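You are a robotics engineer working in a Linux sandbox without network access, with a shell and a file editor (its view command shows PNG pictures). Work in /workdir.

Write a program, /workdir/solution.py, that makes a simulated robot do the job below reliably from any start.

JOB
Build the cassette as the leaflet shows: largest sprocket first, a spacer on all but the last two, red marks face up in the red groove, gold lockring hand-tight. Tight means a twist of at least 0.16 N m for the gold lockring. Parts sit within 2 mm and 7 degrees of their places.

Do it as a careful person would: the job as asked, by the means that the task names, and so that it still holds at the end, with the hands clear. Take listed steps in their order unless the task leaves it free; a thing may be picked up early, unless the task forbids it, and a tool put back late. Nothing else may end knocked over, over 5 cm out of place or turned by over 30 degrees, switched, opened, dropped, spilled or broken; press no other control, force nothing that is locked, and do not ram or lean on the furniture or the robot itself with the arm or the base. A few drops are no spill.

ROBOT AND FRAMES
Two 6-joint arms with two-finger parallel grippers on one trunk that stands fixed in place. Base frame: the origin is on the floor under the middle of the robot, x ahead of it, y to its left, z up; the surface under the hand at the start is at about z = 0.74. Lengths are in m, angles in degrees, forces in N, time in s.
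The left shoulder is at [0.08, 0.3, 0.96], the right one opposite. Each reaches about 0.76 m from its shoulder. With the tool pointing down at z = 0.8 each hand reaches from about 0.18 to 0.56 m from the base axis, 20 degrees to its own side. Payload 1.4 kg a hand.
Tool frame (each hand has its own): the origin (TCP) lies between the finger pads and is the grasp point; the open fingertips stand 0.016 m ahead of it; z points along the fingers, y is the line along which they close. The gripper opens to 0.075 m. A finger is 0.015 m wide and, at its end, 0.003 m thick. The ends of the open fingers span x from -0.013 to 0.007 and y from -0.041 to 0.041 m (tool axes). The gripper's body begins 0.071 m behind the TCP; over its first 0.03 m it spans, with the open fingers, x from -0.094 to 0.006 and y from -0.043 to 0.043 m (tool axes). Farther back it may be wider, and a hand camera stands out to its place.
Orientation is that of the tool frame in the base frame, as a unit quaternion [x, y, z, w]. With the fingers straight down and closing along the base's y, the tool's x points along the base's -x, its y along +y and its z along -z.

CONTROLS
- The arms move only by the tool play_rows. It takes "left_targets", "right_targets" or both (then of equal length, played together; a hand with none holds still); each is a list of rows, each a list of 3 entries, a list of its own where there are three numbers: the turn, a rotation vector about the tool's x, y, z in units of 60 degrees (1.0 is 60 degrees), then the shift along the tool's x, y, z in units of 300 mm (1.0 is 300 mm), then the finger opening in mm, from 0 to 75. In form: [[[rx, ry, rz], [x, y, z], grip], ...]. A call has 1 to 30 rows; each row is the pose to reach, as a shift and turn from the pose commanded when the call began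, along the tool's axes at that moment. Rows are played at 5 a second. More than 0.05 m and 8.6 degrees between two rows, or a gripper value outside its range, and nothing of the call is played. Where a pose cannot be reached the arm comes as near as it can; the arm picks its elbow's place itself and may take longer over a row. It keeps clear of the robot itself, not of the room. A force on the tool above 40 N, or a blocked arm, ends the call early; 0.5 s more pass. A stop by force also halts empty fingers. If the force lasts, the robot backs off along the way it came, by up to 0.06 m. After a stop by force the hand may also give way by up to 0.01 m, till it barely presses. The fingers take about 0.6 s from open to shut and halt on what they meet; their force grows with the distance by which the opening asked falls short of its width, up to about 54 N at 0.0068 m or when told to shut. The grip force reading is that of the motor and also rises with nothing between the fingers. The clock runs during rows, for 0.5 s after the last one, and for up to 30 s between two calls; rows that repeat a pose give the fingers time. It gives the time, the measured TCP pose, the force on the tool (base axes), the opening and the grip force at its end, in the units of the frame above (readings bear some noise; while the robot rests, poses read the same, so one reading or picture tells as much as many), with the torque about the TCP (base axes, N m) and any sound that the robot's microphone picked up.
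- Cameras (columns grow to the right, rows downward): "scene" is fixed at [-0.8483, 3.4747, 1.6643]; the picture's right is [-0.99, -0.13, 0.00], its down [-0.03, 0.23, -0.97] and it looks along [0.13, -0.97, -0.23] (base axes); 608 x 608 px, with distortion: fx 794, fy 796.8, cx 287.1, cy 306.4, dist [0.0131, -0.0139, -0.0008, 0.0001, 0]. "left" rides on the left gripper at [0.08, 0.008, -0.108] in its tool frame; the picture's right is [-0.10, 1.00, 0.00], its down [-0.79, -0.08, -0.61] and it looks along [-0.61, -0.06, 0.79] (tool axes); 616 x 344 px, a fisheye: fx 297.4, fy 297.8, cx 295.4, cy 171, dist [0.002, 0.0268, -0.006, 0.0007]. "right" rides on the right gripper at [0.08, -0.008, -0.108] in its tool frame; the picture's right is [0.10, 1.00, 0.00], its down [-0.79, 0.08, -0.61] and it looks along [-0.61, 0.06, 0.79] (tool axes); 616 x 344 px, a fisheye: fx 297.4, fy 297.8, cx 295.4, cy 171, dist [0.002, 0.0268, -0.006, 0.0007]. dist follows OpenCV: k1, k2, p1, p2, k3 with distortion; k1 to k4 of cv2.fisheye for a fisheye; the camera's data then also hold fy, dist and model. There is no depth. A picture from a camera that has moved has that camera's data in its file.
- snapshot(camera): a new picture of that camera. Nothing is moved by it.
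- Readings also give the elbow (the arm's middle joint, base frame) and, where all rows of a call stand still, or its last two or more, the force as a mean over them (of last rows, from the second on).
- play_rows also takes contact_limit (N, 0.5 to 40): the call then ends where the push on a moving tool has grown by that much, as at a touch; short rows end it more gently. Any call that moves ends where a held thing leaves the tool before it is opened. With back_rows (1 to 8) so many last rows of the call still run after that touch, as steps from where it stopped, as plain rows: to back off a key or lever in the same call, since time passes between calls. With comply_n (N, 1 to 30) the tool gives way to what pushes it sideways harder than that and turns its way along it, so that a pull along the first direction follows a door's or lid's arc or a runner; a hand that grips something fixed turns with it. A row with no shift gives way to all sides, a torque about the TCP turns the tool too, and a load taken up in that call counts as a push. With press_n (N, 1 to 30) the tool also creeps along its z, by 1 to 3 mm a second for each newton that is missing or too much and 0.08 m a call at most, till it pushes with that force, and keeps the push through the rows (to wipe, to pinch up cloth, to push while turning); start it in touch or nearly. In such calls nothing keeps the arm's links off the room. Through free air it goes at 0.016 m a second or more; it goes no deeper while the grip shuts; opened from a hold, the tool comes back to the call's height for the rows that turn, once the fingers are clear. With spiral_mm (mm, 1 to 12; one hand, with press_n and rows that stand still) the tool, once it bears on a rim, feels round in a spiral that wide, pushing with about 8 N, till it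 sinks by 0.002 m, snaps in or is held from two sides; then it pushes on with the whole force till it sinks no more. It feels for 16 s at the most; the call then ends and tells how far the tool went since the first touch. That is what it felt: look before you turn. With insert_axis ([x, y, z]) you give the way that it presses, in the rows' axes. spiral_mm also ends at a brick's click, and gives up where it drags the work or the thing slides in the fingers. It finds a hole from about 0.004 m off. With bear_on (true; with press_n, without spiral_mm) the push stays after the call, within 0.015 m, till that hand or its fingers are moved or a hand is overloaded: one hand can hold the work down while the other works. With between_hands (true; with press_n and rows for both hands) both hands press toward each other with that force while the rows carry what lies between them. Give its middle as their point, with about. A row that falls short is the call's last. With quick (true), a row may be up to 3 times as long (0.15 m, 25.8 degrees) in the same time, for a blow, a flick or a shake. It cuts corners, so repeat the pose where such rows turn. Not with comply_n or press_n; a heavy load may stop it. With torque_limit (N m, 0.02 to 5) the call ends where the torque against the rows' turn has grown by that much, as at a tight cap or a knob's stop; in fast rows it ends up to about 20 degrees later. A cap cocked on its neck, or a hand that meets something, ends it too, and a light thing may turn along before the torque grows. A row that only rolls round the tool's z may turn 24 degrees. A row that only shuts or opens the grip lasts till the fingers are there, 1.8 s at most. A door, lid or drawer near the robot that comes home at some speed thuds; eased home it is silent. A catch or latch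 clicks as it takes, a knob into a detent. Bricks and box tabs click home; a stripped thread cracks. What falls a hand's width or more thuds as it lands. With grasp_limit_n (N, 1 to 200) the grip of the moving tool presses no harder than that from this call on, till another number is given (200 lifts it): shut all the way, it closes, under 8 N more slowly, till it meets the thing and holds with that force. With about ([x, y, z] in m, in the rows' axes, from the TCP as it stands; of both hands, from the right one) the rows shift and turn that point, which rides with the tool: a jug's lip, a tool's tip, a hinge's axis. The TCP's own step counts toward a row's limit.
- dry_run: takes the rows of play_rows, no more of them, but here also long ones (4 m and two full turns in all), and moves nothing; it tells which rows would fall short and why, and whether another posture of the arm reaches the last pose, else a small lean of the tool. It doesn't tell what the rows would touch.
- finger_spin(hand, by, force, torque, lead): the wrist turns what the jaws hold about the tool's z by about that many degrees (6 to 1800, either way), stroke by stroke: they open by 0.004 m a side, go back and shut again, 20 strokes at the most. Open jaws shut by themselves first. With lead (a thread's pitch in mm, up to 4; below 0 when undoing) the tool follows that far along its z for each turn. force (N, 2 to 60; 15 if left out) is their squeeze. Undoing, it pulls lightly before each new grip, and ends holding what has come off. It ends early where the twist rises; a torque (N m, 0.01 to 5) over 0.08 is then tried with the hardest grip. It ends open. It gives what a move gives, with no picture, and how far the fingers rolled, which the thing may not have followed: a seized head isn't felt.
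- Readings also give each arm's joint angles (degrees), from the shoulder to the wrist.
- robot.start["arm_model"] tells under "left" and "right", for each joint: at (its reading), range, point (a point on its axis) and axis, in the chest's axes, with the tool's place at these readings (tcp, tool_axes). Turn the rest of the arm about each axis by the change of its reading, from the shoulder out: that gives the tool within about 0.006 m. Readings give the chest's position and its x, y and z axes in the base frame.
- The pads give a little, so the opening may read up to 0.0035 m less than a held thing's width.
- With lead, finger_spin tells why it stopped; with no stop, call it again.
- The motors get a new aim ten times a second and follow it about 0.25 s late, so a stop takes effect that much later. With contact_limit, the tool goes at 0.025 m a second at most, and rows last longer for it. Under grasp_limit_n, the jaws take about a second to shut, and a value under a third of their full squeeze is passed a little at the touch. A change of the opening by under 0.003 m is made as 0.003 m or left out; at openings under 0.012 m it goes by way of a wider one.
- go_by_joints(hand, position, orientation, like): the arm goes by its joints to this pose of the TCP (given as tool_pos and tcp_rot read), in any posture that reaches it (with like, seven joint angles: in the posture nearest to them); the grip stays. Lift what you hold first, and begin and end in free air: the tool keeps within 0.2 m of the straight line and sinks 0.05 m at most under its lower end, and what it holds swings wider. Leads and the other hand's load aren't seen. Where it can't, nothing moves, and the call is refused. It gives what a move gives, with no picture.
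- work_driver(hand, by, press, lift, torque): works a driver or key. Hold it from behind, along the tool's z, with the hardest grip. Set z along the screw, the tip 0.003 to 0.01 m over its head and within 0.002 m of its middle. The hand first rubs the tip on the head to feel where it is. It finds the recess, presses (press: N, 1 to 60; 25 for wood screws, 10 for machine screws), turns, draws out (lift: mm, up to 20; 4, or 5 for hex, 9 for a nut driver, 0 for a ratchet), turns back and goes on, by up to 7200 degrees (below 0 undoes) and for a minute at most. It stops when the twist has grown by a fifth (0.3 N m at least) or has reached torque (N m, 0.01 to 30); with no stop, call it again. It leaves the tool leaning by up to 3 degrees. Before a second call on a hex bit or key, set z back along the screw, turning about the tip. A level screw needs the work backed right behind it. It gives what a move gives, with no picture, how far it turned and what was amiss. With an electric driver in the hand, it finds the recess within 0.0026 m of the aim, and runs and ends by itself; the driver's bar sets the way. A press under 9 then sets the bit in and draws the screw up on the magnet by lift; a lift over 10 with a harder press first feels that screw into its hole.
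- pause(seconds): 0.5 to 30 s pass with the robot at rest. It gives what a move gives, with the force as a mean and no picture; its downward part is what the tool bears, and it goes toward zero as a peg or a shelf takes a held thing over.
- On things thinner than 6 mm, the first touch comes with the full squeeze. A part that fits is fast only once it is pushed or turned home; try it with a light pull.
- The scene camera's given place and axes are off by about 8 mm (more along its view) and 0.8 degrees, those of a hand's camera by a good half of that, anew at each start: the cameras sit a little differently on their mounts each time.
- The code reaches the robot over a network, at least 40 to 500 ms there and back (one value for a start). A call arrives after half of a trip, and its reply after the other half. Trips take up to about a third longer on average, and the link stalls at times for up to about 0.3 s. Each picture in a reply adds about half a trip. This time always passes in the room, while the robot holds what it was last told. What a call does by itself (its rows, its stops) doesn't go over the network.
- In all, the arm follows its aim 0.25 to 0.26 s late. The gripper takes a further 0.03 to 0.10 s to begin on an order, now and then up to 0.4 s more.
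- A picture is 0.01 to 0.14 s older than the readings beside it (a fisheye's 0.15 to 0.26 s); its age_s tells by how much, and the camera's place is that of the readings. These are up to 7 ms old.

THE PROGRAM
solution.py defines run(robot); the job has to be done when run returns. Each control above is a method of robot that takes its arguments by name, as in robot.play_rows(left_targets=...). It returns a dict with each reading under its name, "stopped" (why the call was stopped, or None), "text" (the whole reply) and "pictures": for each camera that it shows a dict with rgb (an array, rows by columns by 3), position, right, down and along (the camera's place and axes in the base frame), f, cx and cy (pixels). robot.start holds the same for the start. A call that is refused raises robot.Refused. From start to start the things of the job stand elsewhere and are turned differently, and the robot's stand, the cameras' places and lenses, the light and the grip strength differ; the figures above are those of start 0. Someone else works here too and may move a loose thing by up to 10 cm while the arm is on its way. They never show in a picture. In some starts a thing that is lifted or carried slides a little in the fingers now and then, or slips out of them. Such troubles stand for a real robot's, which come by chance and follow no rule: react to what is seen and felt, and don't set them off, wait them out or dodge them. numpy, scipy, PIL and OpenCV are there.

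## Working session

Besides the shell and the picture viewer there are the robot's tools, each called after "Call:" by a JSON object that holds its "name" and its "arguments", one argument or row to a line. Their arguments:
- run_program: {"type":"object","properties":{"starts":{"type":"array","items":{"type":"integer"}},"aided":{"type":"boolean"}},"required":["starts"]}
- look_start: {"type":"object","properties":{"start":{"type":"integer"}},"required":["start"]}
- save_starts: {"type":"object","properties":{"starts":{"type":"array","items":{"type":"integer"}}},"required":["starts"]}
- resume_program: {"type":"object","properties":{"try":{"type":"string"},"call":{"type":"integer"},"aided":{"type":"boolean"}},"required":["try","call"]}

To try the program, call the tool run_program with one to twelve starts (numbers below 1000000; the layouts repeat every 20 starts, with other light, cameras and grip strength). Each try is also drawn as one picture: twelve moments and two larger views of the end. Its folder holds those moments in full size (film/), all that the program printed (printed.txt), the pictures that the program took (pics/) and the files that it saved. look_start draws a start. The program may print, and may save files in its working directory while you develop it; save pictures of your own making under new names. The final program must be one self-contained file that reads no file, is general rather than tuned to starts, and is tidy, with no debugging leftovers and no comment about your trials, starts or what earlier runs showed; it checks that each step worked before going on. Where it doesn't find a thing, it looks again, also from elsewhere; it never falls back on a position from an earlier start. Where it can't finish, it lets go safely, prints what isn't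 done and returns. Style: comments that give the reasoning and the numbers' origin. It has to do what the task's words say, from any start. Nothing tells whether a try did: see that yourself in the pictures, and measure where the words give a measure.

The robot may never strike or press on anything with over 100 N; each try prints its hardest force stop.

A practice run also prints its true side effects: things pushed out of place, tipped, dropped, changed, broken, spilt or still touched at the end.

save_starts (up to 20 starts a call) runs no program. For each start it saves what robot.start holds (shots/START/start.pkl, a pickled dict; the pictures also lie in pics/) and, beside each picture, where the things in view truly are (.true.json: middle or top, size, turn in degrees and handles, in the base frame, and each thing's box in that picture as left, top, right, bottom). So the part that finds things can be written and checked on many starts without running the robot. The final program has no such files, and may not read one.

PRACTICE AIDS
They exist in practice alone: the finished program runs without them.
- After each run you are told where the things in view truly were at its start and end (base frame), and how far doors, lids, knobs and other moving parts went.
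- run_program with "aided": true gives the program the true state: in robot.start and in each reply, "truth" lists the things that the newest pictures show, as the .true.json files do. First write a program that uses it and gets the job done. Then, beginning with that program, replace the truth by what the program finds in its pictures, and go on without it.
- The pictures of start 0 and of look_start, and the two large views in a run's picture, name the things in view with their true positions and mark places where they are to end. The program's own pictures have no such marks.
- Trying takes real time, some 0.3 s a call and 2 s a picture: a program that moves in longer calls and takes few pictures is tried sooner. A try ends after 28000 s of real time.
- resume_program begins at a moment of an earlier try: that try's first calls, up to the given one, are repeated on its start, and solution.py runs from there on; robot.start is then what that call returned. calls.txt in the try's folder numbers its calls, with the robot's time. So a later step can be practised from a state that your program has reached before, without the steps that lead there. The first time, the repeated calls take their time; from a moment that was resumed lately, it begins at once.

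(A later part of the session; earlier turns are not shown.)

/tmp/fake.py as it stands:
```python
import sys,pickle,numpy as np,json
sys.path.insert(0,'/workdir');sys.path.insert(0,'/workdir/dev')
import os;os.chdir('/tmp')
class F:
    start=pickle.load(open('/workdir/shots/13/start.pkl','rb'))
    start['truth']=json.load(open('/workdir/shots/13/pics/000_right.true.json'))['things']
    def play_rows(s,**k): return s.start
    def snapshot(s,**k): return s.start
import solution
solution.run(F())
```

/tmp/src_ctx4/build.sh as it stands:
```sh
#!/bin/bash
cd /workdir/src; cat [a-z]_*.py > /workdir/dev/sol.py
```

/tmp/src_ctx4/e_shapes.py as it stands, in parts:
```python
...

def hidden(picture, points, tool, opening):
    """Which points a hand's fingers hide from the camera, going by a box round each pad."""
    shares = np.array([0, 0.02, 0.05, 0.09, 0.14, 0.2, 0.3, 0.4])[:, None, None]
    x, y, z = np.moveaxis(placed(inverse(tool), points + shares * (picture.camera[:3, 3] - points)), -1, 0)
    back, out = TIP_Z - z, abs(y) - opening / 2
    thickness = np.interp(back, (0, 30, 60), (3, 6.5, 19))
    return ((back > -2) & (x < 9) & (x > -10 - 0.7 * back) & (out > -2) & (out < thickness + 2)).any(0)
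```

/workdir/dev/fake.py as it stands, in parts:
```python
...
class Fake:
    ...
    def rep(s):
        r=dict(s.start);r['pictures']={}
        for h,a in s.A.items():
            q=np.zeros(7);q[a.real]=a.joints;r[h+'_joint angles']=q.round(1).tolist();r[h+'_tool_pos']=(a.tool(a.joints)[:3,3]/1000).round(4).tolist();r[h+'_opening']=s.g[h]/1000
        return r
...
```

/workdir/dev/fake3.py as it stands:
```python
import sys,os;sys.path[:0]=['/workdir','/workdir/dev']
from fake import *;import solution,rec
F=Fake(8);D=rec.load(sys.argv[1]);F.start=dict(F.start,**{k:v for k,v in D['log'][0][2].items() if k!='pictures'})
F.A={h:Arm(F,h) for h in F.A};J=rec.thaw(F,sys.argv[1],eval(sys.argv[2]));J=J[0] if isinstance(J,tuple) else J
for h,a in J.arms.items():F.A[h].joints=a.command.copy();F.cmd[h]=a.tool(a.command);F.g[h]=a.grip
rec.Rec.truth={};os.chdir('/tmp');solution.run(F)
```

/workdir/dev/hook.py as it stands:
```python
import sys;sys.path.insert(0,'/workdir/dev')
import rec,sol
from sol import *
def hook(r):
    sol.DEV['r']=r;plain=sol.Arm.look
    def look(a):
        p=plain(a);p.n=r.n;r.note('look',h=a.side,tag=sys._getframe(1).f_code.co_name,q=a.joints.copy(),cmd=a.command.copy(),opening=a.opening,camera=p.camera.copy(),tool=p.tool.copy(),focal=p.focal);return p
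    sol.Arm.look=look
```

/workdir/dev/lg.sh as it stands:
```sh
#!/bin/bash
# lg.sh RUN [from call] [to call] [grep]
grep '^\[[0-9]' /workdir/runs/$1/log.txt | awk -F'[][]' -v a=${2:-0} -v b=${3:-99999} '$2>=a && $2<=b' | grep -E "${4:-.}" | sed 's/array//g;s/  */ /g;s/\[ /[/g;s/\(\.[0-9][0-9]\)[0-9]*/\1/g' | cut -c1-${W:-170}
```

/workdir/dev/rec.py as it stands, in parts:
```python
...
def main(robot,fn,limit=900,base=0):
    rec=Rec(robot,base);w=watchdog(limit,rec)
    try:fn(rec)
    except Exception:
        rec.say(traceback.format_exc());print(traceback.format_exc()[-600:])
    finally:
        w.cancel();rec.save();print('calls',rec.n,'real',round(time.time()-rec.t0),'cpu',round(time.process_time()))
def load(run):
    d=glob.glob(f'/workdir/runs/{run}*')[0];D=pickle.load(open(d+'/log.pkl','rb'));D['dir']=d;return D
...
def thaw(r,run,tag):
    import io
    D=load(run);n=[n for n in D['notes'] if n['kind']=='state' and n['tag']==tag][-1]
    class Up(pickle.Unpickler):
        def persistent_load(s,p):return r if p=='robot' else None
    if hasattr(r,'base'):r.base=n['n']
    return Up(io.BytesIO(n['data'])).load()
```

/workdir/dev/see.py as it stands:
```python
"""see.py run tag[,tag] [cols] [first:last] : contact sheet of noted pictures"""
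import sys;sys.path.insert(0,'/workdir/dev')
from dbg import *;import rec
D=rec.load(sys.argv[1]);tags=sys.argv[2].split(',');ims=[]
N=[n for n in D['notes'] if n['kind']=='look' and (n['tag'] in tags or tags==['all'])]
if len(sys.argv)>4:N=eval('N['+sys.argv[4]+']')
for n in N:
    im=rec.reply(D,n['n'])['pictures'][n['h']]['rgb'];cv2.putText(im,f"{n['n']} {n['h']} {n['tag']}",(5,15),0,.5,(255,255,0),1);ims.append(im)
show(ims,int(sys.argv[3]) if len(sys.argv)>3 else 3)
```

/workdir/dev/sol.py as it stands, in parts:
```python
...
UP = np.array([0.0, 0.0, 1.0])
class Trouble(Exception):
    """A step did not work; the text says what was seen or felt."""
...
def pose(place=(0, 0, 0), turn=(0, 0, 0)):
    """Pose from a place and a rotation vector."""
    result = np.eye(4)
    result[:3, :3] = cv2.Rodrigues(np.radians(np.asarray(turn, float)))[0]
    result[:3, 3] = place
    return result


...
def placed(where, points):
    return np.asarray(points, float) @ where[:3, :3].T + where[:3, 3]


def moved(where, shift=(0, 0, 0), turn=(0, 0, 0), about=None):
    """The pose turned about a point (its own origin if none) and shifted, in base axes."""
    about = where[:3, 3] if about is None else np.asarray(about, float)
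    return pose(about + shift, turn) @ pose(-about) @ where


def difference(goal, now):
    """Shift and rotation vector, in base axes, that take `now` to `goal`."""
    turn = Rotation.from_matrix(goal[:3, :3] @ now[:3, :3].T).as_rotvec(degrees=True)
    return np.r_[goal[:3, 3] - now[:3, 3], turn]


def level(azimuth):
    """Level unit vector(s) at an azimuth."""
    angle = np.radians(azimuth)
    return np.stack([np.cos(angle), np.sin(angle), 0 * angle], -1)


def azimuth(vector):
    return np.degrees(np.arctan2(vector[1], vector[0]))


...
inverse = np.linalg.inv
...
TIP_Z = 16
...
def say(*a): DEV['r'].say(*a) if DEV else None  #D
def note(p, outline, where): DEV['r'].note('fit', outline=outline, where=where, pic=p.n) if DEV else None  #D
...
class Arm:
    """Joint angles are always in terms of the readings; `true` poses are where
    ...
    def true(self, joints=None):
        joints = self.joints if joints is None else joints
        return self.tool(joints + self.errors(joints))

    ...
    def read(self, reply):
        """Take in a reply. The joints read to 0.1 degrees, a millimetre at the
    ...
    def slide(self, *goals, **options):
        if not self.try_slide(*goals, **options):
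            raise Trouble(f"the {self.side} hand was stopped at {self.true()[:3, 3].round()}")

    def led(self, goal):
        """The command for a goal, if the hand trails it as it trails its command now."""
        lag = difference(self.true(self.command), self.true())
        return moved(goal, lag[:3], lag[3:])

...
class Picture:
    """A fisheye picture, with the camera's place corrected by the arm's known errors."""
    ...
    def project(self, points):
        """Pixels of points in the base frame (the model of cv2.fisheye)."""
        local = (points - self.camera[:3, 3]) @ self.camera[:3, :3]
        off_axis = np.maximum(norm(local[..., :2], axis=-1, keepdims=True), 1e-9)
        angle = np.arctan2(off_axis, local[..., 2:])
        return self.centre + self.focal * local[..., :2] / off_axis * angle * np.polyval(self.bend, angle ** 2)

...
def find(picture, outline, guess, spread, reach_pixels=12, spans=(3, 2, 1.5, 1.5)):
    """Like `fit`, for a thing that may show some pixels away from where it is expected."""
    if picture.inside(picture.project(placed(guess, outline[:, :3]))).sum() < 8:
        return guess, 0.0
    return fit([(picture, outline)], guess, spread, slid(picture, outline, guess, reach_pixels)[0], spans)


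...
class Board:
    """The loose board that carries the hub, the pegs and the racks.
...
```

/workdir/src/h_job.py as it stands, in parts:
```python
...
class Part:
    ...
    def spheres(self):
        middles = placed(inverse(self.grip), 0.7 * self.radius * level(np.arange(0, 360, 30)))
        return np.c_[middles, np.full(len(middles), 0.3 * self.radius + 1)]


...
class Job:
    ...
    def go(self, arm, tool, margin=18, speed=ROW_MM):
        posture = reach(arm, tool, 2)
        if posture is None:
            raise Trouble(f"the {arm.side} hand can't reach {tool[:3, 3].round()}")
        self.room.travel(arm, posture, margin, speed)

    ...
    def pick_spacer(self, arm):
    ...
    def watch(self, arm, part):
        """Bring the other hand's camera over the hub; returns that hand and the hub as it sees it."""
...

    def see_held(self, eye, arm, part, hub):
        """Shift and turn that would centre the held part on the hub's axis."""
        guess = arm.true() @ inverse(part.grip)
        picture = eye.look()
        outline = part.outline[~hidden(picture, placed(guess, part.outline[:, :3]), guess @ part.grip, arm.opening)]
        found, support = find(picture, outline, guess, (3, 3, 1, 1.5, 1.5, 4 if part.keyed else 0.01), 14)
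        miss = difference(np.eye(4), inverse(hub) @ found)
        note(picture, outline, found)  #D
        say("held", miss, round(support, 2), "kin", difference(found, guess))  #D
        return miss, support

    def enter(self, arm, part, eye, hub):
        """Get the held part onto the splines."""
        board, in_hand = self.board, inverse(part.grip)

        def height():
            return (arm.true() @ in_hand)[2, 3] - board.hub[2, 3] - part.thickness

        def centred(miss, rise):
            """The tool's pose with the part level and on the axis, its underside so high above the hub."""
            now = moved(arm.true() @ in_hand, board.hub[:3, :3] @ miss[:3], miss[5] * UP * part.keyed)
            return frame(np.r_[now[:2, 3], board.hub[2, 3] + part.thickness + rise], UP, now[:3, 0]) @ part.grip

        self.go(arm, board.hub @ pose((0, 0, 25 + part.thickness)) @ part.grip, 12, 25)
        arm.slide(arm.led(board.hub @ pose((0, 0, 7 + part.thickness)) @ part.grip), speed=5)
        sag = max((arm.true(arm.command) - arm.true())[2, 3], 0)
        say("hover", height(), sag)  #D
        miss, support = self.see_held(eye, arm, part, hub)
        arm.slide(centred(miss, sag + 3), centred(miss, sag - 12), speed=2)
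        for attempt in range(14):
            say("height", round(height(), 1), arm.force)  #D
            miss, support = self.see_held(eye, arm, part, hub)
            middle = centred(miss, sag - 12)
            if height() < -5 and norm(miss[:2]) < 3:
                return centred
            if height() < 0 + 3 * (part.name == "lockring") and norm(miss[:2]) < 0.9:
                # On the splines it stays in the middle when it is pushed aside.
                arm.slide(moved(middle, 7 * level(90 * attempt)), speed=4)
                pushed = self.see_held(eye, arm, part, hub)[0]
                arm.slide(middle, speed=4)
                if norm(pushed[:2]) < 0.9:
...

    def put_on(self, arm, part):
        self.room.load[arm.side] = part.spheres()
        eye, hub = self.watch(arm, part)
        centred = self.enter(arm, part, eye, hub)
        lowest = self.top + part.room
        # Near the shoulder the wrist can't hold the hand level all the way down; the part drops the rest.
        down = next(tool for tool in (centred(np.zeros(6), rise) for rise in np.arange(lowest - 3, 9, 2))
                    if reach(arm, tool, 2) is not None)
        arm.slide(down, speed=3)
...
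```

View /workdir/view/a.png

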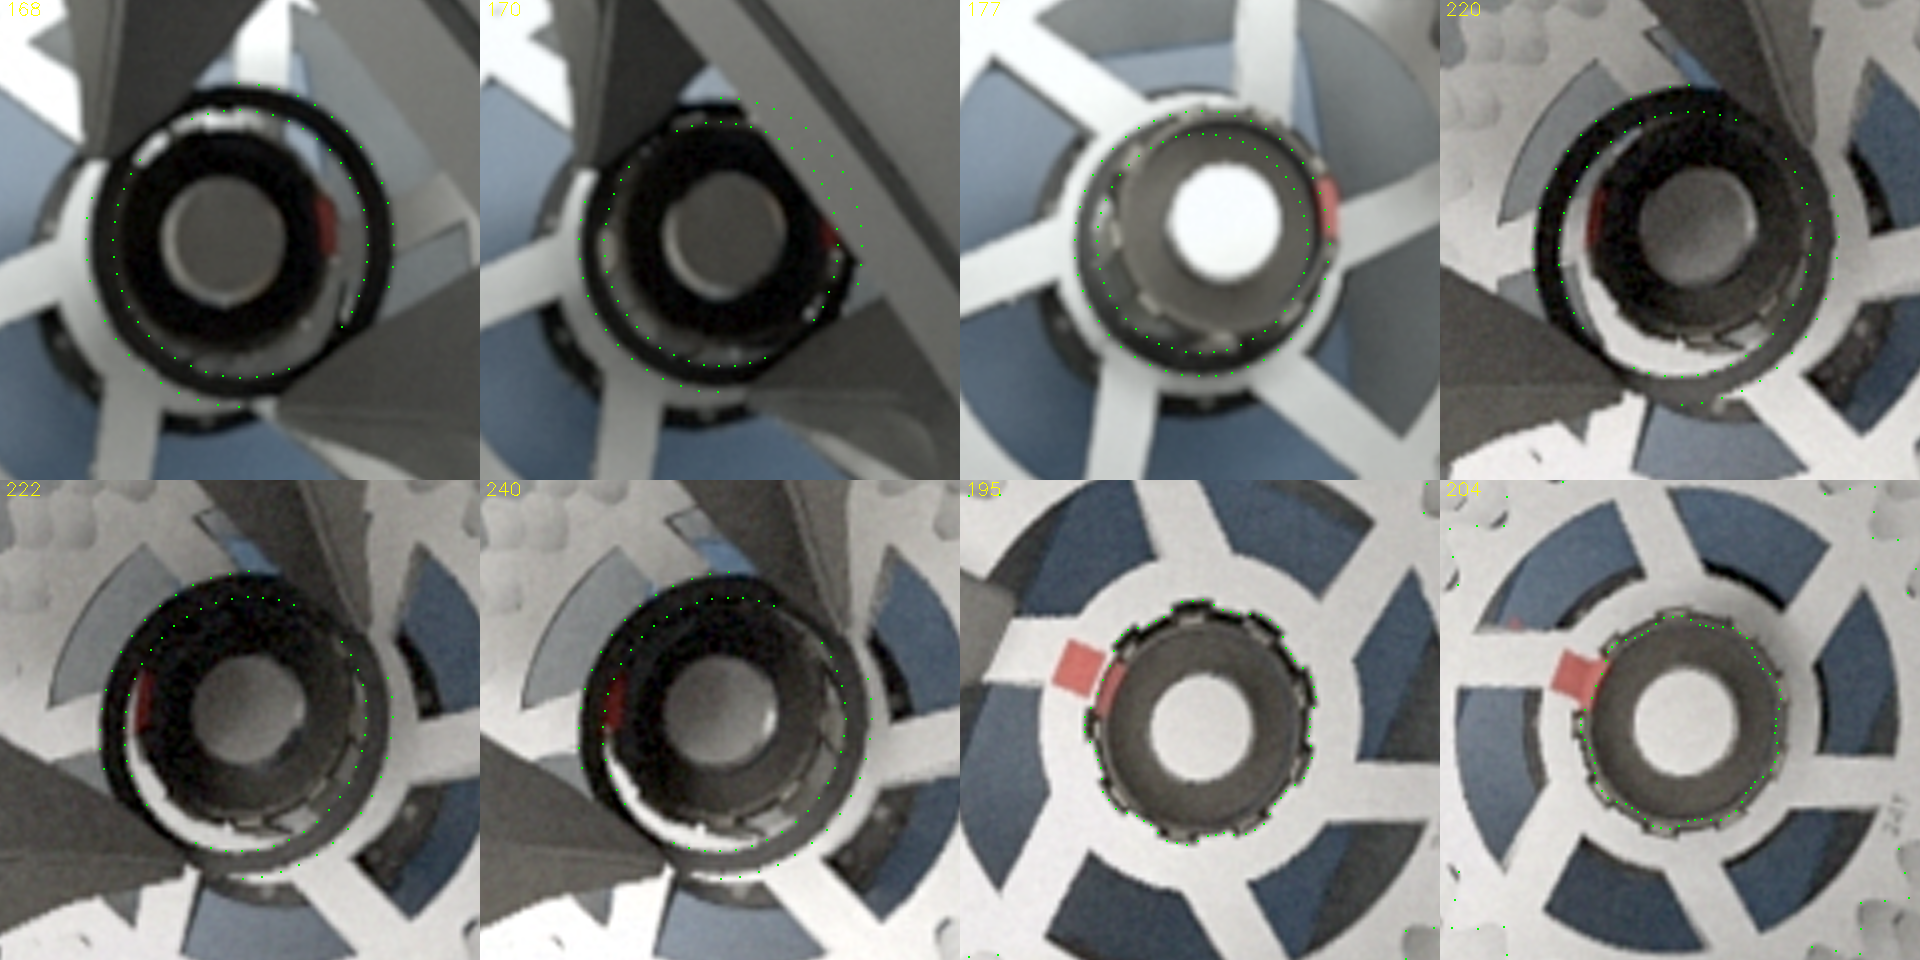

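```bash
cd /workdir
python - <<'E'
import re
s=open('src/h_job.py').read()
a=s.index("    def see_held(self");b=s.index("    def put_on(self")
new='''    def see_held(self, eye, arm, part, hub):
        """The held part's pose in the hub's frame, or None if the picture doesn't show it."""
        expected = inverse(self.board.hub) @ arm.true() @ inverse(part.grip)
        picture, tool = eye.look(), hub @ expected @ part.grip
        outline = part.outline[~hidden(picture, placed(hub @ expected, part.outline[:, :3]), tool, arm.opening)]
        spread = (3, 3, 1.5, 2, 2, 4 if part.keyed else 0.01)
        found, support = find(picture, outline, hub @ expected, spread, 12)
        if support < 0.7:
            # It may have slid or swung in the fingers.
            guesses = [moved(hub @ expected, turn=turn * UP, about=placed(tool, (0, 0, 8))) for turn in range(-16, 17, 4)]
            found, support = max([(found, support)] + [find(picture, outline, guess, spread, 22) for guess in guesses[4 * (not part.keyed):][:9 if part.keyed else 1]],
                                 key=lambda result: result[1])
        note(picture, outline, found)  #D
        say("held", difference(inverse(hub) @ found, pose((0, 0, part.thickness))), round(support, 2), "kin", difference(inverse(hub) @ found, expected))  #D
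        return inverse(hub) @ found if support > 0.45 else None

    def over_hub(self, part, rise, ahead=0, aside=0, tilt=0):
        """The tool's pose that puts the part's underside so high above the hub; `ahead`
        counts away from the hand, and `tilt` lowers the side that is next to the hand."""
        hub = self.board.hub
        forward = level(azimuth((hub @ part.grip)[:3, 2]))
        left = np.cross(UP, forward)
        return moved(hub @ pose((0, 0, part.thickness)) @ part.grip,
                     rise * UP + ahead * forward + aside * left, -tilt * left, hub[:3, 3])

    def hook(self, arm, part, short=3, aside=0):
        path = [(3, -short, aside, 6), (-8, -short, aside, 6), (-10, 6 - short, aside, 5), (-12, 5 - short, aside, 0), (-13, -short, aside, 0)]
        arm.slide(*[arm.led(self.over_hub(part, *step)) for step in path], speed=2.5)

    def enter(self, arm, part, eye, hub):
        """Get the held part onto the splines."""
        self.go(arm, self.over_hub(part, 25), 12, 25)
        for attempt in range(8):
            arm.slide(arm.led(self.over_hub(part, 7)), speed=5)
            seen = self.see_held(eye, arm, part, hub)
            if seen is None:
                raise Trouble(f"the {part.name} isn't seen in the fingers")
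            self.regrip_as_seen(arm, part, seen)
            self.hook(arm, part)
            if self.entered(arm, part, self.see_held(eye, arm, part, hub)):
                return
            arm.slide(self.over_hub(part, 20), speed=5)
        raise Trouble(f"the {part.name} doesn't go onto the splines")

    def regrip_as_seen(self, arm, part, seen):
        tool = inverse(self.board.hub) @ arm.true()
        part.grip = inverse(seen) @ tool

    def entered(self, arm, part, seen):
        height = (inverse(self.board.hub) @ arm.true() @ inverse(part.grip))[2, 3] - part.thickness
        say("height", round(height, 1), arm.force)  #D
        return height < -4

'''
s=s[:a]+new+s[b:]
open('src/h_job.py','w').write(s)
s=open('src/e_shapes.py').read()
a=s.index("def hidden(")
s=s[:a]+'''def hidden(picture, points, tool, opening):
    """Which points a hand hides from the camera, going by a box round each finger and one round its body."""
    shares = np.r_[0, 0.02, 0.05, 0.09, 0.14, np.arange(0.2, 0.8, 0.05)][:, None, None]
    x, y, z = np.moveaxis(placed(inverse(tool), points + shares * (picture.camera[:3, 3] - points)), -1, 0)
    back, out = TIP_Z - z, abs(y) - opening / 2
    thickness = np.interp(back, (0, 30, 60), (3, 6.5, 19))
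    finger = (back > -2) & (x > -10 - 0.7 * back) & (out > -2) & (out < thickness + 2)
    body = (z < -66) & (x > -98) & (abs(y) < 46)
    return ((x < 9) & (finger | body)).any(0)
'''
open('src/e_shapes.py','w').write(s)
E
cat > solution.py <<'E'
import sys;sys.path.insert(0,'/workdir/dev')
from hook import *
def trial(J,arm,part,errs):
    J.room.load[arm.side]=part.spheres();eye,hub=J.watch(arm,part)
    J.go(arm,J.over_hub(part,25),12,25)
    for ex,ey in errs:
        arm.slide(arm.led(J.over_hub(part,7)),speed=5)
        seen=J.see_held(eye,arm,part,hub)
        if seen is not None:J.regrip_as_seen(arm,part,seen)
        say('TRY',ex,ey);J.hook(arm,part,3-ex,ey)
        J.entered(arm,part,J.see_held(eye,arm,part,hub))
        arm.slide(J.over_hub(part,5),J.over_hub(part,20),speed=5)
def job(r):
    hook(r);J=rec.thaw(r,'022_start30',24);arm=J.arms['left']
    part=J.pick_spacer(arm)
    trial(J,arm,part,[(0,0),(0,0),(2,0),(-2,0),(0,2),(0,-2),(1.5,1.5),(-1.5,-1.5),(1.5,-1.5),(-1.5,1.5),(0,3.5),(0,-3.5),(3.5,0),(-3.5,0)])
def run(robot):rec.main(robot,job,1500)
E
src/build.sh; timeout 250 python dev/fake3.py 022_start30 24; tail -3 /tmp/log.txt
```

```text
Traceback (most recent call last):
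  File "/workdir/dev/rec.py", line 33, in main
    try:fn(rec)
        ~~^^^^^
  File "/workdir/solution.py", line 15, in job
    part=J.pick_spacer(arm)
  File "/workdir/dev/sol.py", line 1210, in pick_spacer
    peg, _ = self.see_peg(arm, pose(place, turn * UP), part.grip)
             ~~~~~~~~~~~~^^^^^^^^^^^^^^^^^^^^^^^^^^^^^^^^^^^^^^^^
  File "/workdir/dev/sol.py", line 1135, in see_peg
    raise Trouble("a peg isn't where it was")
sol.Trouble: a peg isn't where it was

calls 206 real 0 cpu 1
    raise Trouble("a peg isn't where it was")
sol.Trouble: a peg isn't where it was
```

```bash
cd /workdir; cat dev/fake.py; cat > dev/fake3.py <<'E'
import sys,os;sys.path[:0]=['/workdir','/workdir/dev']
from fake import *;import solution,rec,sol
F=Fake(8);D=rec.load(sys.argv[1]);F.start=dict(F.start,**{k:v for k,v in D['log'][0][2].items() if k!='pictures'})
F.A={h:Arm(F,h) for h in F.A};J=rec.thaw(F,sys.argv[1],eval(sys.argv[2]));J=J[0] if isinstance(J,tuple) else J
for h,a in J.arms.items():F.A[h].joints=a.command.copy();F.cmd[h]=a.tool(a.command);F.g[h]=a.grip
sol.Board.refind=lambda s,p:True;sol.Board.see_hub=lambda s,p:s.hub
sol.find=lambda p,o,g,*a,**k:(g,1.);sol.fit=lambda v,g,*a,**k:(g,1.);B=J.board;H=B.hub[:3,3]
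sol.Picture.red_spots=lambda p:[(p.project(placed(B.hub,m)),np.zeros(3)) for m in list(B.marks.values())+[B.pegs[-1]+(-18.4,0,1.5)]]
rep=F.rep;W={h:a.opening for h,a in J.arms.items()}
def rep2():
    r=rep()
    for h in F.g:
        g=F.g[h];T=F.cmd[h]
        if g>1:W[h]=None
        elif W[h] is None:W[h]=1.4 if abs(T[1,3]-H[1])>160 else 36
        r[h+'_opening']=((g+3 if 25<g<52 else g) if g>1 else W[h])/1000
    return r
F.rep=rep2
rec.Rec.truth={};os.chdir('/tmp');solution.run(F)
E
timeout 250 python dev/fake3.py 022_start30 24; tail -3 /tmp/log.txt
```

```text
"""Kinematic stand-in robot for offline checks of loops and row limits."""
import sys,pickle,json,os,numpy as np
sys.path[:0]=['/workdir','/workdir/dev']
from sol import *
class Fake:
    class Refused(Exception):pass
    def __init__(s,n=13):
        s.start=pickle.load(open(f'/workdir/shots/{n}/start.pkl','rb'));s.A={h:Arm(s,h) for h in('left','right')};s.cmd={h:a.tool(a.joints) for h,a in s.A.items()};s.g=dict(left=75,right=75)
    def rep(s):
        r=dict(s.start);r['pictures']={}
        for h,a in s.A.items():
            q=np.zeros(7);q[a.real]=a.joints;r[h+'_joint angles']=q.round(1).tolist();r[h+'_tool_pos']=(a.tool(a.joints)[:3,3]/1000).round(4).tolist();r[h+'_opening']=s.g[h]/1000
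        return r
    def put(s,h,T):
        q=s.A[h].solve(T,margin=-3);assert q is not None,'unreachable';s.A[h].joints=q;s.cmd[h]=T
    def play_rows(s,**k):
        for h in s.A:
            rows=k.get(h+'_targets');T0=s.cmd[h]
            if rows:
                assert len(rows)<=30
                for r,t,g in rows:
                    T=T0@pose(np.array(t)*300,np.array(r)*60);d=difference(T,s.cmd[h]);assert norm(d[:3])<=50 and norm(d[3:])<=8.6,d;s.put(h,T);s.g[h]=g
        return s.rep()
    def go_by_joints(s,hand,position,orientation,like=None):
        T=pose(np.array(position)*1000,Rotation.from_quat(orientation).as_rotvec(degrees=True));s.put(hand,T);return s.rep()
    def pause(s,**k):return s.rep()
    def snapshot(s,camera):
        a=s.A[camera];p=dict(s.start['pictures'][camera]);C=a.tool(a.joints)@a.given_mount;p.update(position=C[:3,3]/1000,right=C[:3,0],down=C[:3,1],along=C[:3,2]);return dict(pictures={camera:p},stopped=None,text='')
if __name__=='__main__':
    os.chdir('/tmp');import solution;solution.run(Fake(int(sys.argv[1]) if len(sys.argv)>1 else 13))
calls 288 real 1 cpu 2
[285] TRY -3.5 0
[287] held [ -5.66   3.23 -13.04  -0.     0.01  -0.02] 1.0 kin [ 0.  0.  0.  0.  0. -0.]
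[287] height -13.0 [ 0.  -0.1 -0.2]
```

Call:
{"name": "resume_program", "arguments": {
  "try": "022_start30",
  "call": 204,
  "aided": true
}}

```text
start 30: the program ran to its end; ended at 649 s after 84 calls; force stops 0; side effects: cs spacer is still touched; picture: runs/023_start30/film.png
truly, at the start (base frame, m): thirty-two-tooth sprocket middle [0.536, 0.215, 0.822], turned -90.0 degrees; cassette spacer middle [0.346, 0.092, 0.763], turned -90.0 degrees; twenty-eight-tooth sprocket middle [0.516, -0.275, 0.814], turned -90.0 degrees; cassette spacer middle [0.421, 0.092, 0.763], turned -90.0 degrees; twenty-four-tooth sprocket middle [0.466, 0.215, 0.806], turned -90.0 degrees; cassette spacer middle [0.496, 0.092, 0.763], turned -90.0 degrees; twenty-one-tooth sprocket middle [0.436, -0.275, 0.8], turned -90.0 degrees; cassette spacer middle [0.346, -0.152, 0.763], turned -90.0 degrees; eighteen-tooth sprocket middle [0.401, 0.214, 0.795], turned -90.0 degrees; cassette spacer middle [0.421, -0.152, 0.763], turned -90.0 degrees; sixteen-tooth sprocket middle [0.361, -0.277, 0.791], turned -90.0 degrees; cassette spacer middle [0.496, -0.152, 0.763], turned -90.0 degrees; fourteen-tooth sprocket middle [0.341, 0.213, 0.787], turned -90.0 degrees; twelve-tooth sprocket middle [0.356, 0.012, 0.764], turned -90.0 degrees; gold lockring middle [0.356, -0.072, 0.764], turned -90.0 degrees; hub stand middle [0.501, -0.03, 0.835], turned -90.0 degrees
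truly, at the end (base frame, m): thirty-two-tooth sprocket middle [0.501, -0.03, 0.885], turned 91.0 degrees; cassette spacer middle [0.346, 0.092, 0.763], turned -90.0 degrees; twenty-eight-tooth sprocket middle [0.501, -0.03, 0.89], turned 90.0 degrees; cassette spacer middle [0.5, -0.03, 0.939], turned -97.0 degrees; twenty-four-tooth sprocket middle [0.501, -0.03, 0.894], turned 90.0 degrees; twenty-one-tooth sprocket middle [0.436, -0.275, 0.801], turned -90.0 degrees; cassette spacer middle [0.346, -0.152, 0.763], turned -90.0 degrees; eighteen-tooth sprocket middle [0.401, 0.214, 0.795], turned -90.0 degrees; cassette spacer middle [0.421, -0.152, 0.763], turned -90.0 degrees; sixteen-tooth sprocket middle [0.361, -0.277, 0.791], turned -90.0 degrees; fourteen-tooth sprocket middle [0.341, 0.213, 0.787], turned -90.0 degrees; twelve-tooth sprocket middle [0.355, 0.01, 0.764], turned 70.0 degrees; gold lockring middle [0.356, -0.072, 0.764], turned -90.0 degrees; hub stand middle [0.501, -0.03, 0.835], turned -90.0 degrees; cassette leaflet middle [0.716, -0.03, 0.873], turned -90.0 degrees; cassette parts board middle [0.446, -0.03, 0.758], turned -90.0 degrees
calls 288 real 396 cpu 3
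```

```bash
cd /workdir; W=150 dev/lg.sh 023_start30 200 300 'held|TRY|height|STOP'
```

```text
[220] held [1.43 -4.73 8.63 -1.11 -2.49 -0.3 ] 0.76 kin [0.69 -3.14 -3.1 -0.67 -1.8 0.01]
[220] TRY 0 0
[222] held [-0.61 0.45 -20.14 -0.47 0.38 0.4 ] 0.47 kin [-0.65 -0.35 -1.65 -1.18 0.51 0. ]
[222] height -18.5 [1.7 -1.1 -0.1]
[225] held [-1.96 -2.84 10.63 1.01 -0.38 -0.21] 0.79 kin [-1.48 -1.76 -1.44 1.34 -0.32 0. ]
[225] TRY 0 0
[227] held [-0.6 0.9 -14.57 -0.83 0.46 0.02] 0.66 kin [0.02 0.56 -0.71 -0.63 0.57 -0. ]
[227] height -13.9 [1.6 -0.9 0.5]
[230] held [-0.5 0.51 11.03 -0.21 0.36 0.02] 0.66 kin [0.12 0.65 -1.55 -0.19 0.31 0. ]
[230] TRY 2 0
[232] held [0.1 0.58 -6.39 -0.25 1.19 -0.14] 0.87 kin [-0.23 0.01 0.09 -0.07 1.63 -0.01]
[232] height -6.5 [-1. 0.4 2. ]
[235] held [0.12 0.39 10.42 -0.08 2.15 0.02] 0.82 kin [0.46 0.71 -0.69 -0.13 2.06 0. ]
[235] TRY -2 0
[237] held [-1.24 0.53 -9.49 0.22 -0.44 0.26] 0.82 kin [-0.63 0.03 -0. 0.53 0.43 0.01]
[237] height -9.5 [1. -1.4 -0.1]
[240] held [-1.6 -0.42 11.78 -0.49 0.45 -0.08] 0.62 kin [-1.49 -1.08 -0.13 -0.63 0.26 0. ]
[240] TRY 0 2
[242] held [1.23 1.14 -4.35 0.08 0.93 -0.24] 0.81 kin [0.48 0.78 1.01 0.94 1.65 -0.01]
[242] height -5.4 [-0.5 -0.5 1.3]
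[245] held [1.29 2.51 11.84 0.39 1.26 -0.09] 0.79 kin [1.39 1.66 0.72 0.33 1.24 0. ]
[245] TRY 0 -2
[247] held [-0.91 0.08 -6.01 0.84 -0.22 0.48] 0.8 kin [-0.58 0.05 -0.06 0.7 0.98 0.02]
[247] height -5.9 [-0.4 0.8 1.9]
[250] held [-1.01 -1.19 14.47 0.02 -0.7 0.15] 0.63 kin [-1.32 -1.14 -0.4 -0.03 -0.38 -0. ]
[250] TRY 1.5 1.5
[252] held [-0.95 1.19 -18.18 0.14 1.18 -0.33] 0.64 kin [0.11 0.02 0.56 0.16 0.68 -0. ]
[252] height -18.7 [1.9 -1.4 -0.2]
[255] held [0.17 2.59 10.75 0.2 -0.27 -0.02] 0.67 kin [1.05 1.64 -0.43 0.02 -0.1 -0. ]
[255] TRY -1.5 -1.5
[257] held [-1.24 0.97 -8.49 0.85 -0.41 0.52] 0.85 kin [-0.36 -0.29 0.73 0.96 0.58 0.02]
[257] height -9.2 [1.8 -0.4 -0.4]
[260] held [-0.74 -1.72 13.16 1.79 0.55 0.16] 0.71 kin [-1.06 -1.66 0.77 1.77 0.81 0.01]
[260] TRY 1.5 -1.5
[262] held [-1.14 1.22 -16.46 -0.2 0.37 -0.07] 0.62 kin [0.45 1.13 -0.52 -0.48 0.2 0. ]
[262] height -15.9 [1.2 -0.3 0.3]
[265] held [0.47 -0.02 13.68 0.51 1.08 0. ] 0.76 kin [-0.22 0.25 -0.3 0.6 1.31 0. ]
[265] TRY -1.5 1.5
[267] held [-0.9 1.69 -14.02 -1.23 -0.58 -0.11] 0.66 kin [-0.1 0.34 -0.28 -0.87 -0.24 -0. ]
[267] height -13.7 [1.9 -0.3 0.5]
[270] held [-0.03 1.13 11.25 0.11 0.51 -0.14] 0.64 kin [0.17 0.99 -0.35 0.2 0.54 -0. ]
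[270] TRY 0 3.5
[272] held [0.31 4.53 -2.1 -0.08 -1.09 0.06] 0.61 kin [0.03 -0.09 0.06 0.18 -0.16 0. ]
[272] height -2.2 [-0.5 0.9 2.1]
[275] held [1.63 1.34 14.54 0.08 -0.38 -0.07] 0.7 kin [1.14 1.05 0.18 0.14 -0.09 0. ]
[275] TRY 0 -3.5
[277] held [-0.57 -3.09 -3.29 -0.31 -2.36 0.43] 0.69 kin [0.16 0.01 0.61 -0.13 -1.02 0. ]
[277] height -3.9 [0.4 1.3 3.6]
[280] held [-1.91 -2.79 12.14 -0.28 -0.59 0.03] 0.73 kin [-1.56 -1.92 0.05 -0.02 -0.3 0. ]
[280] TRY 3.5 0
[282] held [-0.38 1.03 -6.25 -0.29 0.34 -0.41] 0.84 kin [0.21 0.23 -0.12 -0.57 0.3 0. ]
[282] height -6.1 [-1.7 0.7 3.1]
[285] held [0.5 0.38 13.04 -0.4 0.34 0.01] 0.7 kin [0.81 1.16 -0.47 -0.11 0.56 -0. ]
[285] TRY -3.5 0
[287] held [-1.24 1.27 -10.06 -0.59 -1.52 0.22] 0.73 kin [-0.28 -0.29 -0.05 -0.06 -0.57 0. ]
[287] height -10.0 [1.8 -1.1 0.7]
```

```bash
cd /workdir; W=160 dev/lg.sh 022_start28 58 400 'held|hover|height|stroke|regrip|missed|STOP|firm|gripped' | awk 'NR<30 || NR>50'; grep -o "'centre': \[[^]]*\]" runs/022_start28/log.txt | tr '\n' ' ' | sed "s/'centre': //g"
```

```text
[64] gripped 35.0 51.2 [0.15 -0.67 -0.34 -0.12 -0.06 -0.19]
[68] firm 35.0 51.0
[73] hover 3.81 1.15
[74] held [-0.32 5.86 -15.54 2.12 -0.7 0.1 ] 0.8 kin [0.88 -5.48 0.63 -1.19 0.07 0.01]
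[75] height -2.5 [0.5 -1.2 4.2]
[76] held [0.02 0.43 -8.12 0.04 -0.67 -0.01] 0.63 kin [1.13 -5.59 -0.39 0.1 0.7 0. ]
[78] held [0.49 0.83 -7.26 -0.5 -0.44 -0.11] 0.57 kin [-0.46 -4.39 -0.88 1.02 -0.2 -0.01]
[80] height -2.7 [-1. 0.1 2.9]
[81] held [-0.18 0.4 -8.32 -0.1 -0.74 0.12] 0.61 kin [1.43 -6.08 -0.04 -0.03 0.7 0.01]
[83] held [-1.01 -0.5 -8.11 -0.09 -0.03 0.36] 0.48 kin [2.45 -5.74 -0.23 0.37 -0.08 0. ]
[85] height -2.0 [4.2 1.1 3.7]
[86] held [-0.19 0.18 -8.75 -0.5 -0.76 -0.01] 0.7 kin [1.49 -5.96 -0.32 0.51 0.97 0.01]
[88] held [-0.04 0.35 -8.47 -0.31 0.05 0.54] 0.7 kin [1.76 -6.43 0.02 -0.3 0.9 0.01]
[92] stroke True 113 113 35.0 [0.06 -0.06 0. ] [3.31 3.34 -6.16 0.24 -0.33 -0.37]
[98] regrip 38.0 [1.09 -0.42 0.82 -0.25 0.06 0.45]
[98] missed 38.0 1.2
[102] regrip 38.0 [0.41 0.5 -0.15 0.08 -0.34 -0.13]
[102] missed 38.0 2.4
[106] regrip 38.0 [0.78 -0.61 0.23 -0.22 0.19 0.24]
[106] missed 38.0 3.59
[111] regrip 0.0 [-0.74 5.12 7.39 1.02 -1.14 0.45]
[111] missed 0.0 2.09
[119] regrip 35.2 [2.2 1.73 0.02 0.57 -0.6 0.28]
[121] stroke True 113 227 35.2 [-0.03 0.08 0.06] [0.46 4.71 -5.29 0.41 0.2 -0.16]
[129] regrip 35.2 [1.39 2.02 -0.47 0.22 -0.68 0.28]
[131] stroke True 113 340 35.2 [0.07 -0.03 0.06] [-0.02 3.83 -5.04 0.21 -0.03 -0.14]
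[139] regrip 35.5 [2.1 2.1 0.17 0.57 -0.55 0.08]
[141] stroke True 113 453 35.0 [0.04 0.02 0.03] [0.05 5.28 -6.25 0.24 0.28 0.19]
[149] regrip 35.5 [1.04 1.22 -0.54 0.44 -0.15 0.31]
[236] regrip 35.5 [1.83 1.31 0.09 0.14 -0.09 0.15]
[238] STOPPED stopped in row 9 (right hand): the held thing left the tool; the commanded pose is now the measured one time: 606.7
[238] stroke False 114 1473 0.0 [-0.05 -0.01 -0.05] [0. 0. 0. 0. 0. 0.]
[245] regrip 35.2 [1.18 0.16 0.41 -0.08 -0.08 0.05]
[247] stroke True 113 1586 35.2 [0.02 0.09 0.05] [2.45 3.19 -6.42 0.45 -0.1 -0.15]
[255] regrip 0.0 [-1.03 4.87 5.62 0.97 -0.62 0.64]
[255] missed 0.0 1.5
[259] regrip 35.5 [1.12 1.71 -0. 0.13 -0.51 0.27]
[261] stroke True 113 1699 35.2 [-0.13 0.08 0.07] [-0.04 3.38 -6.02 0.59 0.21 -0.29]
[271] regrip 35.5 [1.92 0.94 1.71 0.32 -0.19 -0.35]
[273] stroke True 113 1812 35.0 [0.28 -0.07 0.02] [1.81 4.19 -7.42 0.23 -0.07 0.12]
[279] regrip 35.5 [0.63 1.23 0.08 0.04 -0.32 0.49]
[281] STOPPED stopped in row 7 (right hand): the held thing left the tool; the commanded pose is now the measured one time: 733.3
[281] stroke False 113 1925 0.0 [-0.02 -0.02 0.02] [0. 0. 0. 0. 0. 0.]
[288] regrip 35.5 [2.03 -0.18 -0.95 -0.34 -0.22 0. ]
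[289] STOPPED stopped in row 9 (right hand): the held thing left the tool; the commanded pose is now the measured one time: 752.9
[289] stroke False 21 1947 0.0 [0.07 -0.08 0.07] [0. 0. 0. 0. 0. 0.]
[295] regrip 35.0 [2.06 0.41 -0.16 0.04 -0.39 0.1 ]
[296] STOPPED stopped in row 8 (right hand): the held thing left the tool; the commanded pose is now the measured one time: 767.2
[296] stroke False 19 1966 0.0 [-0.01 -0.06 -0.01] [0. 0. 0. 0. 0. 0.]
[306] regrip 35.0 [1.09 0.08 -0.13 0.15 -0.68 0.02]
[307] STOPPED stopped in row 10 (right hand): the held thing left the tool; the commanded pose is now the measured one time: 791.8
[307] stroke False 25 1991 0.0 [0.02 -0.05 0.02] [0. 0. 0. 0. 0. 0.]
[315] regrip 35.5 [1.38 0.34 -0.25 0.13 -0.44 0.22]
[316] STOPPED stopped in row 10 (right hand): the held thing left the tool; the commanded pose is now the measured one time: 810.6
[316] stroke False 21 2012 0.0 [-0.06 0.02 -0.02] [0. 0. 0. 0. 0. 0.]
[322] regrip 35.2 [1.66 -0.15 0.06 -0.17 -0.31 0.2 ]
[323] STOPPED stopped in row 9 (right hand): the held thing left the tool; the commanded pose is now the measured one time: 825.1
[323] stroke False 22 2034 0.0 [0.01 -0.02 0.01] [0. 0. 0. 0. 0. 0.]
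[329] regrip 35.0 [1.8 0.52 0.98 0.19 -0.18 0.08]
[330] STOPPED stopped in row 9 (right hand): the held thing left the tool; the commanded pose is now the measured one time: 839.7
[330] stroke False 21 2055 0.0 [0.04 -0.03 0.03] [0. 0. 0. 0. 0. 0.]
[336] regrip 35.0 [1.9 0.25 0.64 0.43 -0.31 -0.09]
[337] STOPPED stopped in row 8 (right hand): the held thing left the tool; the commanded pose is now the measured one time: 853.9
[337] stroke False 19 2074 0.0 [0. -0.01 0.01] [0. 0. 0. 0. 0. 0.]
[346] regrip 35.2 [1.06 0.06 -0.01 0.14 -0.51 -0.12]
[347] STOPPED stopped in row 11 (right hand): the held thing left the tool; the commanded pose is now the measured one time: 875.5
[347] stroke False 24 2098 0.0 [-0.03 -0.01 -0.02] [0. 0. 0. 0. 0. 0.]
[354] regrip 35.2 [2.09 0.8 -0.42 0.28 -0.22 0.18]
[355] STOPPED stopped in row 7 (right hand): the held thing left the tool; the commanded pose is now the measured one time: 892.3
[355] stroke False 16 2115 0.0 [-0.02 -0.02 0.02] [0. 0. 0. 0. 0. 0.]
[361] regrip 35.0 [2.07 0.03 0.51 -0.3 -0.41 0.17]
[362] STOPPED stopped in row 8 (right hand): the held thing left the tool; the commanded pose is now the measured one time: 906.0
[362] stroke False 18 2133 0.0 [0.01 -0.01 0.07] [0. 0. 0. 0. 0. 0.]
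[372] regrip 35.0 [0.99 0.74 0.7 0.25 -0.46 -0.11]
[373] STOPPED stopped in row 9 (right hand): the held thing left the tool; the commanded pose is now the measured one time: 930.3
[373] stroke False 23 2156 0.0 [0.03 0.04 0.1 ] [0. 0. 0. 0. 0. 0.]
[383] regrip 35.0 [1.09 -0.03 1.02 0.23 -0.32 -0.27]
[384] STOPPED stopped in row 10 (right hand): the held thing left the tool; the commanded pose is now the measured one time: 953.9
[384] stroke False 24 2180 0.0 [-0.01 -0.05 0.03] [0. 0. 0. 0. 0. 0.]
[390] regrip 35.2 [1.75 -0.09 0.39 -0.1 -0.24 0.22]
[391] STOPPED stopped in row 8 (right hand): the held thing left the tool; the commanded pose is now the measured one time: 967.8
[391] stroke False 20 2200 0.0 [0. -0.03 0.01] [0. 0. 0. 0. 0. 0.]
[398] regrip 35.2 [1.47 0.33 -0.45 0.22 0.06 0.18]
[399] STOPPED stopped in row 10 (right hand): the held thing left the tool; the commanded pose is now the measured one time: 985.6
[399] stroke False 26 2226 0.0 [0.03 0. 0.01] [0. 0. 0. 0. 0. 0.]
[0.501, 0.02, 0.924] [0.501, 0.02, 0.923] [0.501, 0.02, 0.923] [0.501, 0.02, 0.923] [0.501, 0.02, 0.922] [0.501, 0.02, 0.922] [0.501, 0.02, 0.922] [0.501, 0.02, 0.921] [0.501, 0.02, 0.921] [0.501, 0.02, 0.921] [0.501, 0.02, 0.92] [0.501, 0.02, 0.92] [0.501, 0.02, 0.92] [0.501, 0.02, 0.919] [0.501, 0.02, 0.919] [0.501, 0.02, 0.919] [0.501, 0.02, 0.918] [0.501, 0.02, 0.918] [0.501, 0.02, 0.918] [0.501, 0.02, 0.918] [0.501, 0.02, 0.918] [0.501, 0.02, 0.918] [0.501, 0.02, 0.918] [0.501, 0.02, 0.918] [0.501, 0.02, 0.918] [0.501, 0.02, 0.918] [0.501, 0.02, 0.918] [0.501, 0.02, 0.918] [0.501, 0.02, 0.918] [0.501, 0.02, 0.918] [0.501, 0.02, 0.918] [0.501, 0.02, 0.918] 
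```

```bash
cd /workdir; timeout 100 python dev/see.py 022_start28 screw_down 3 "0:30:3"
```

```text
(no output)
```

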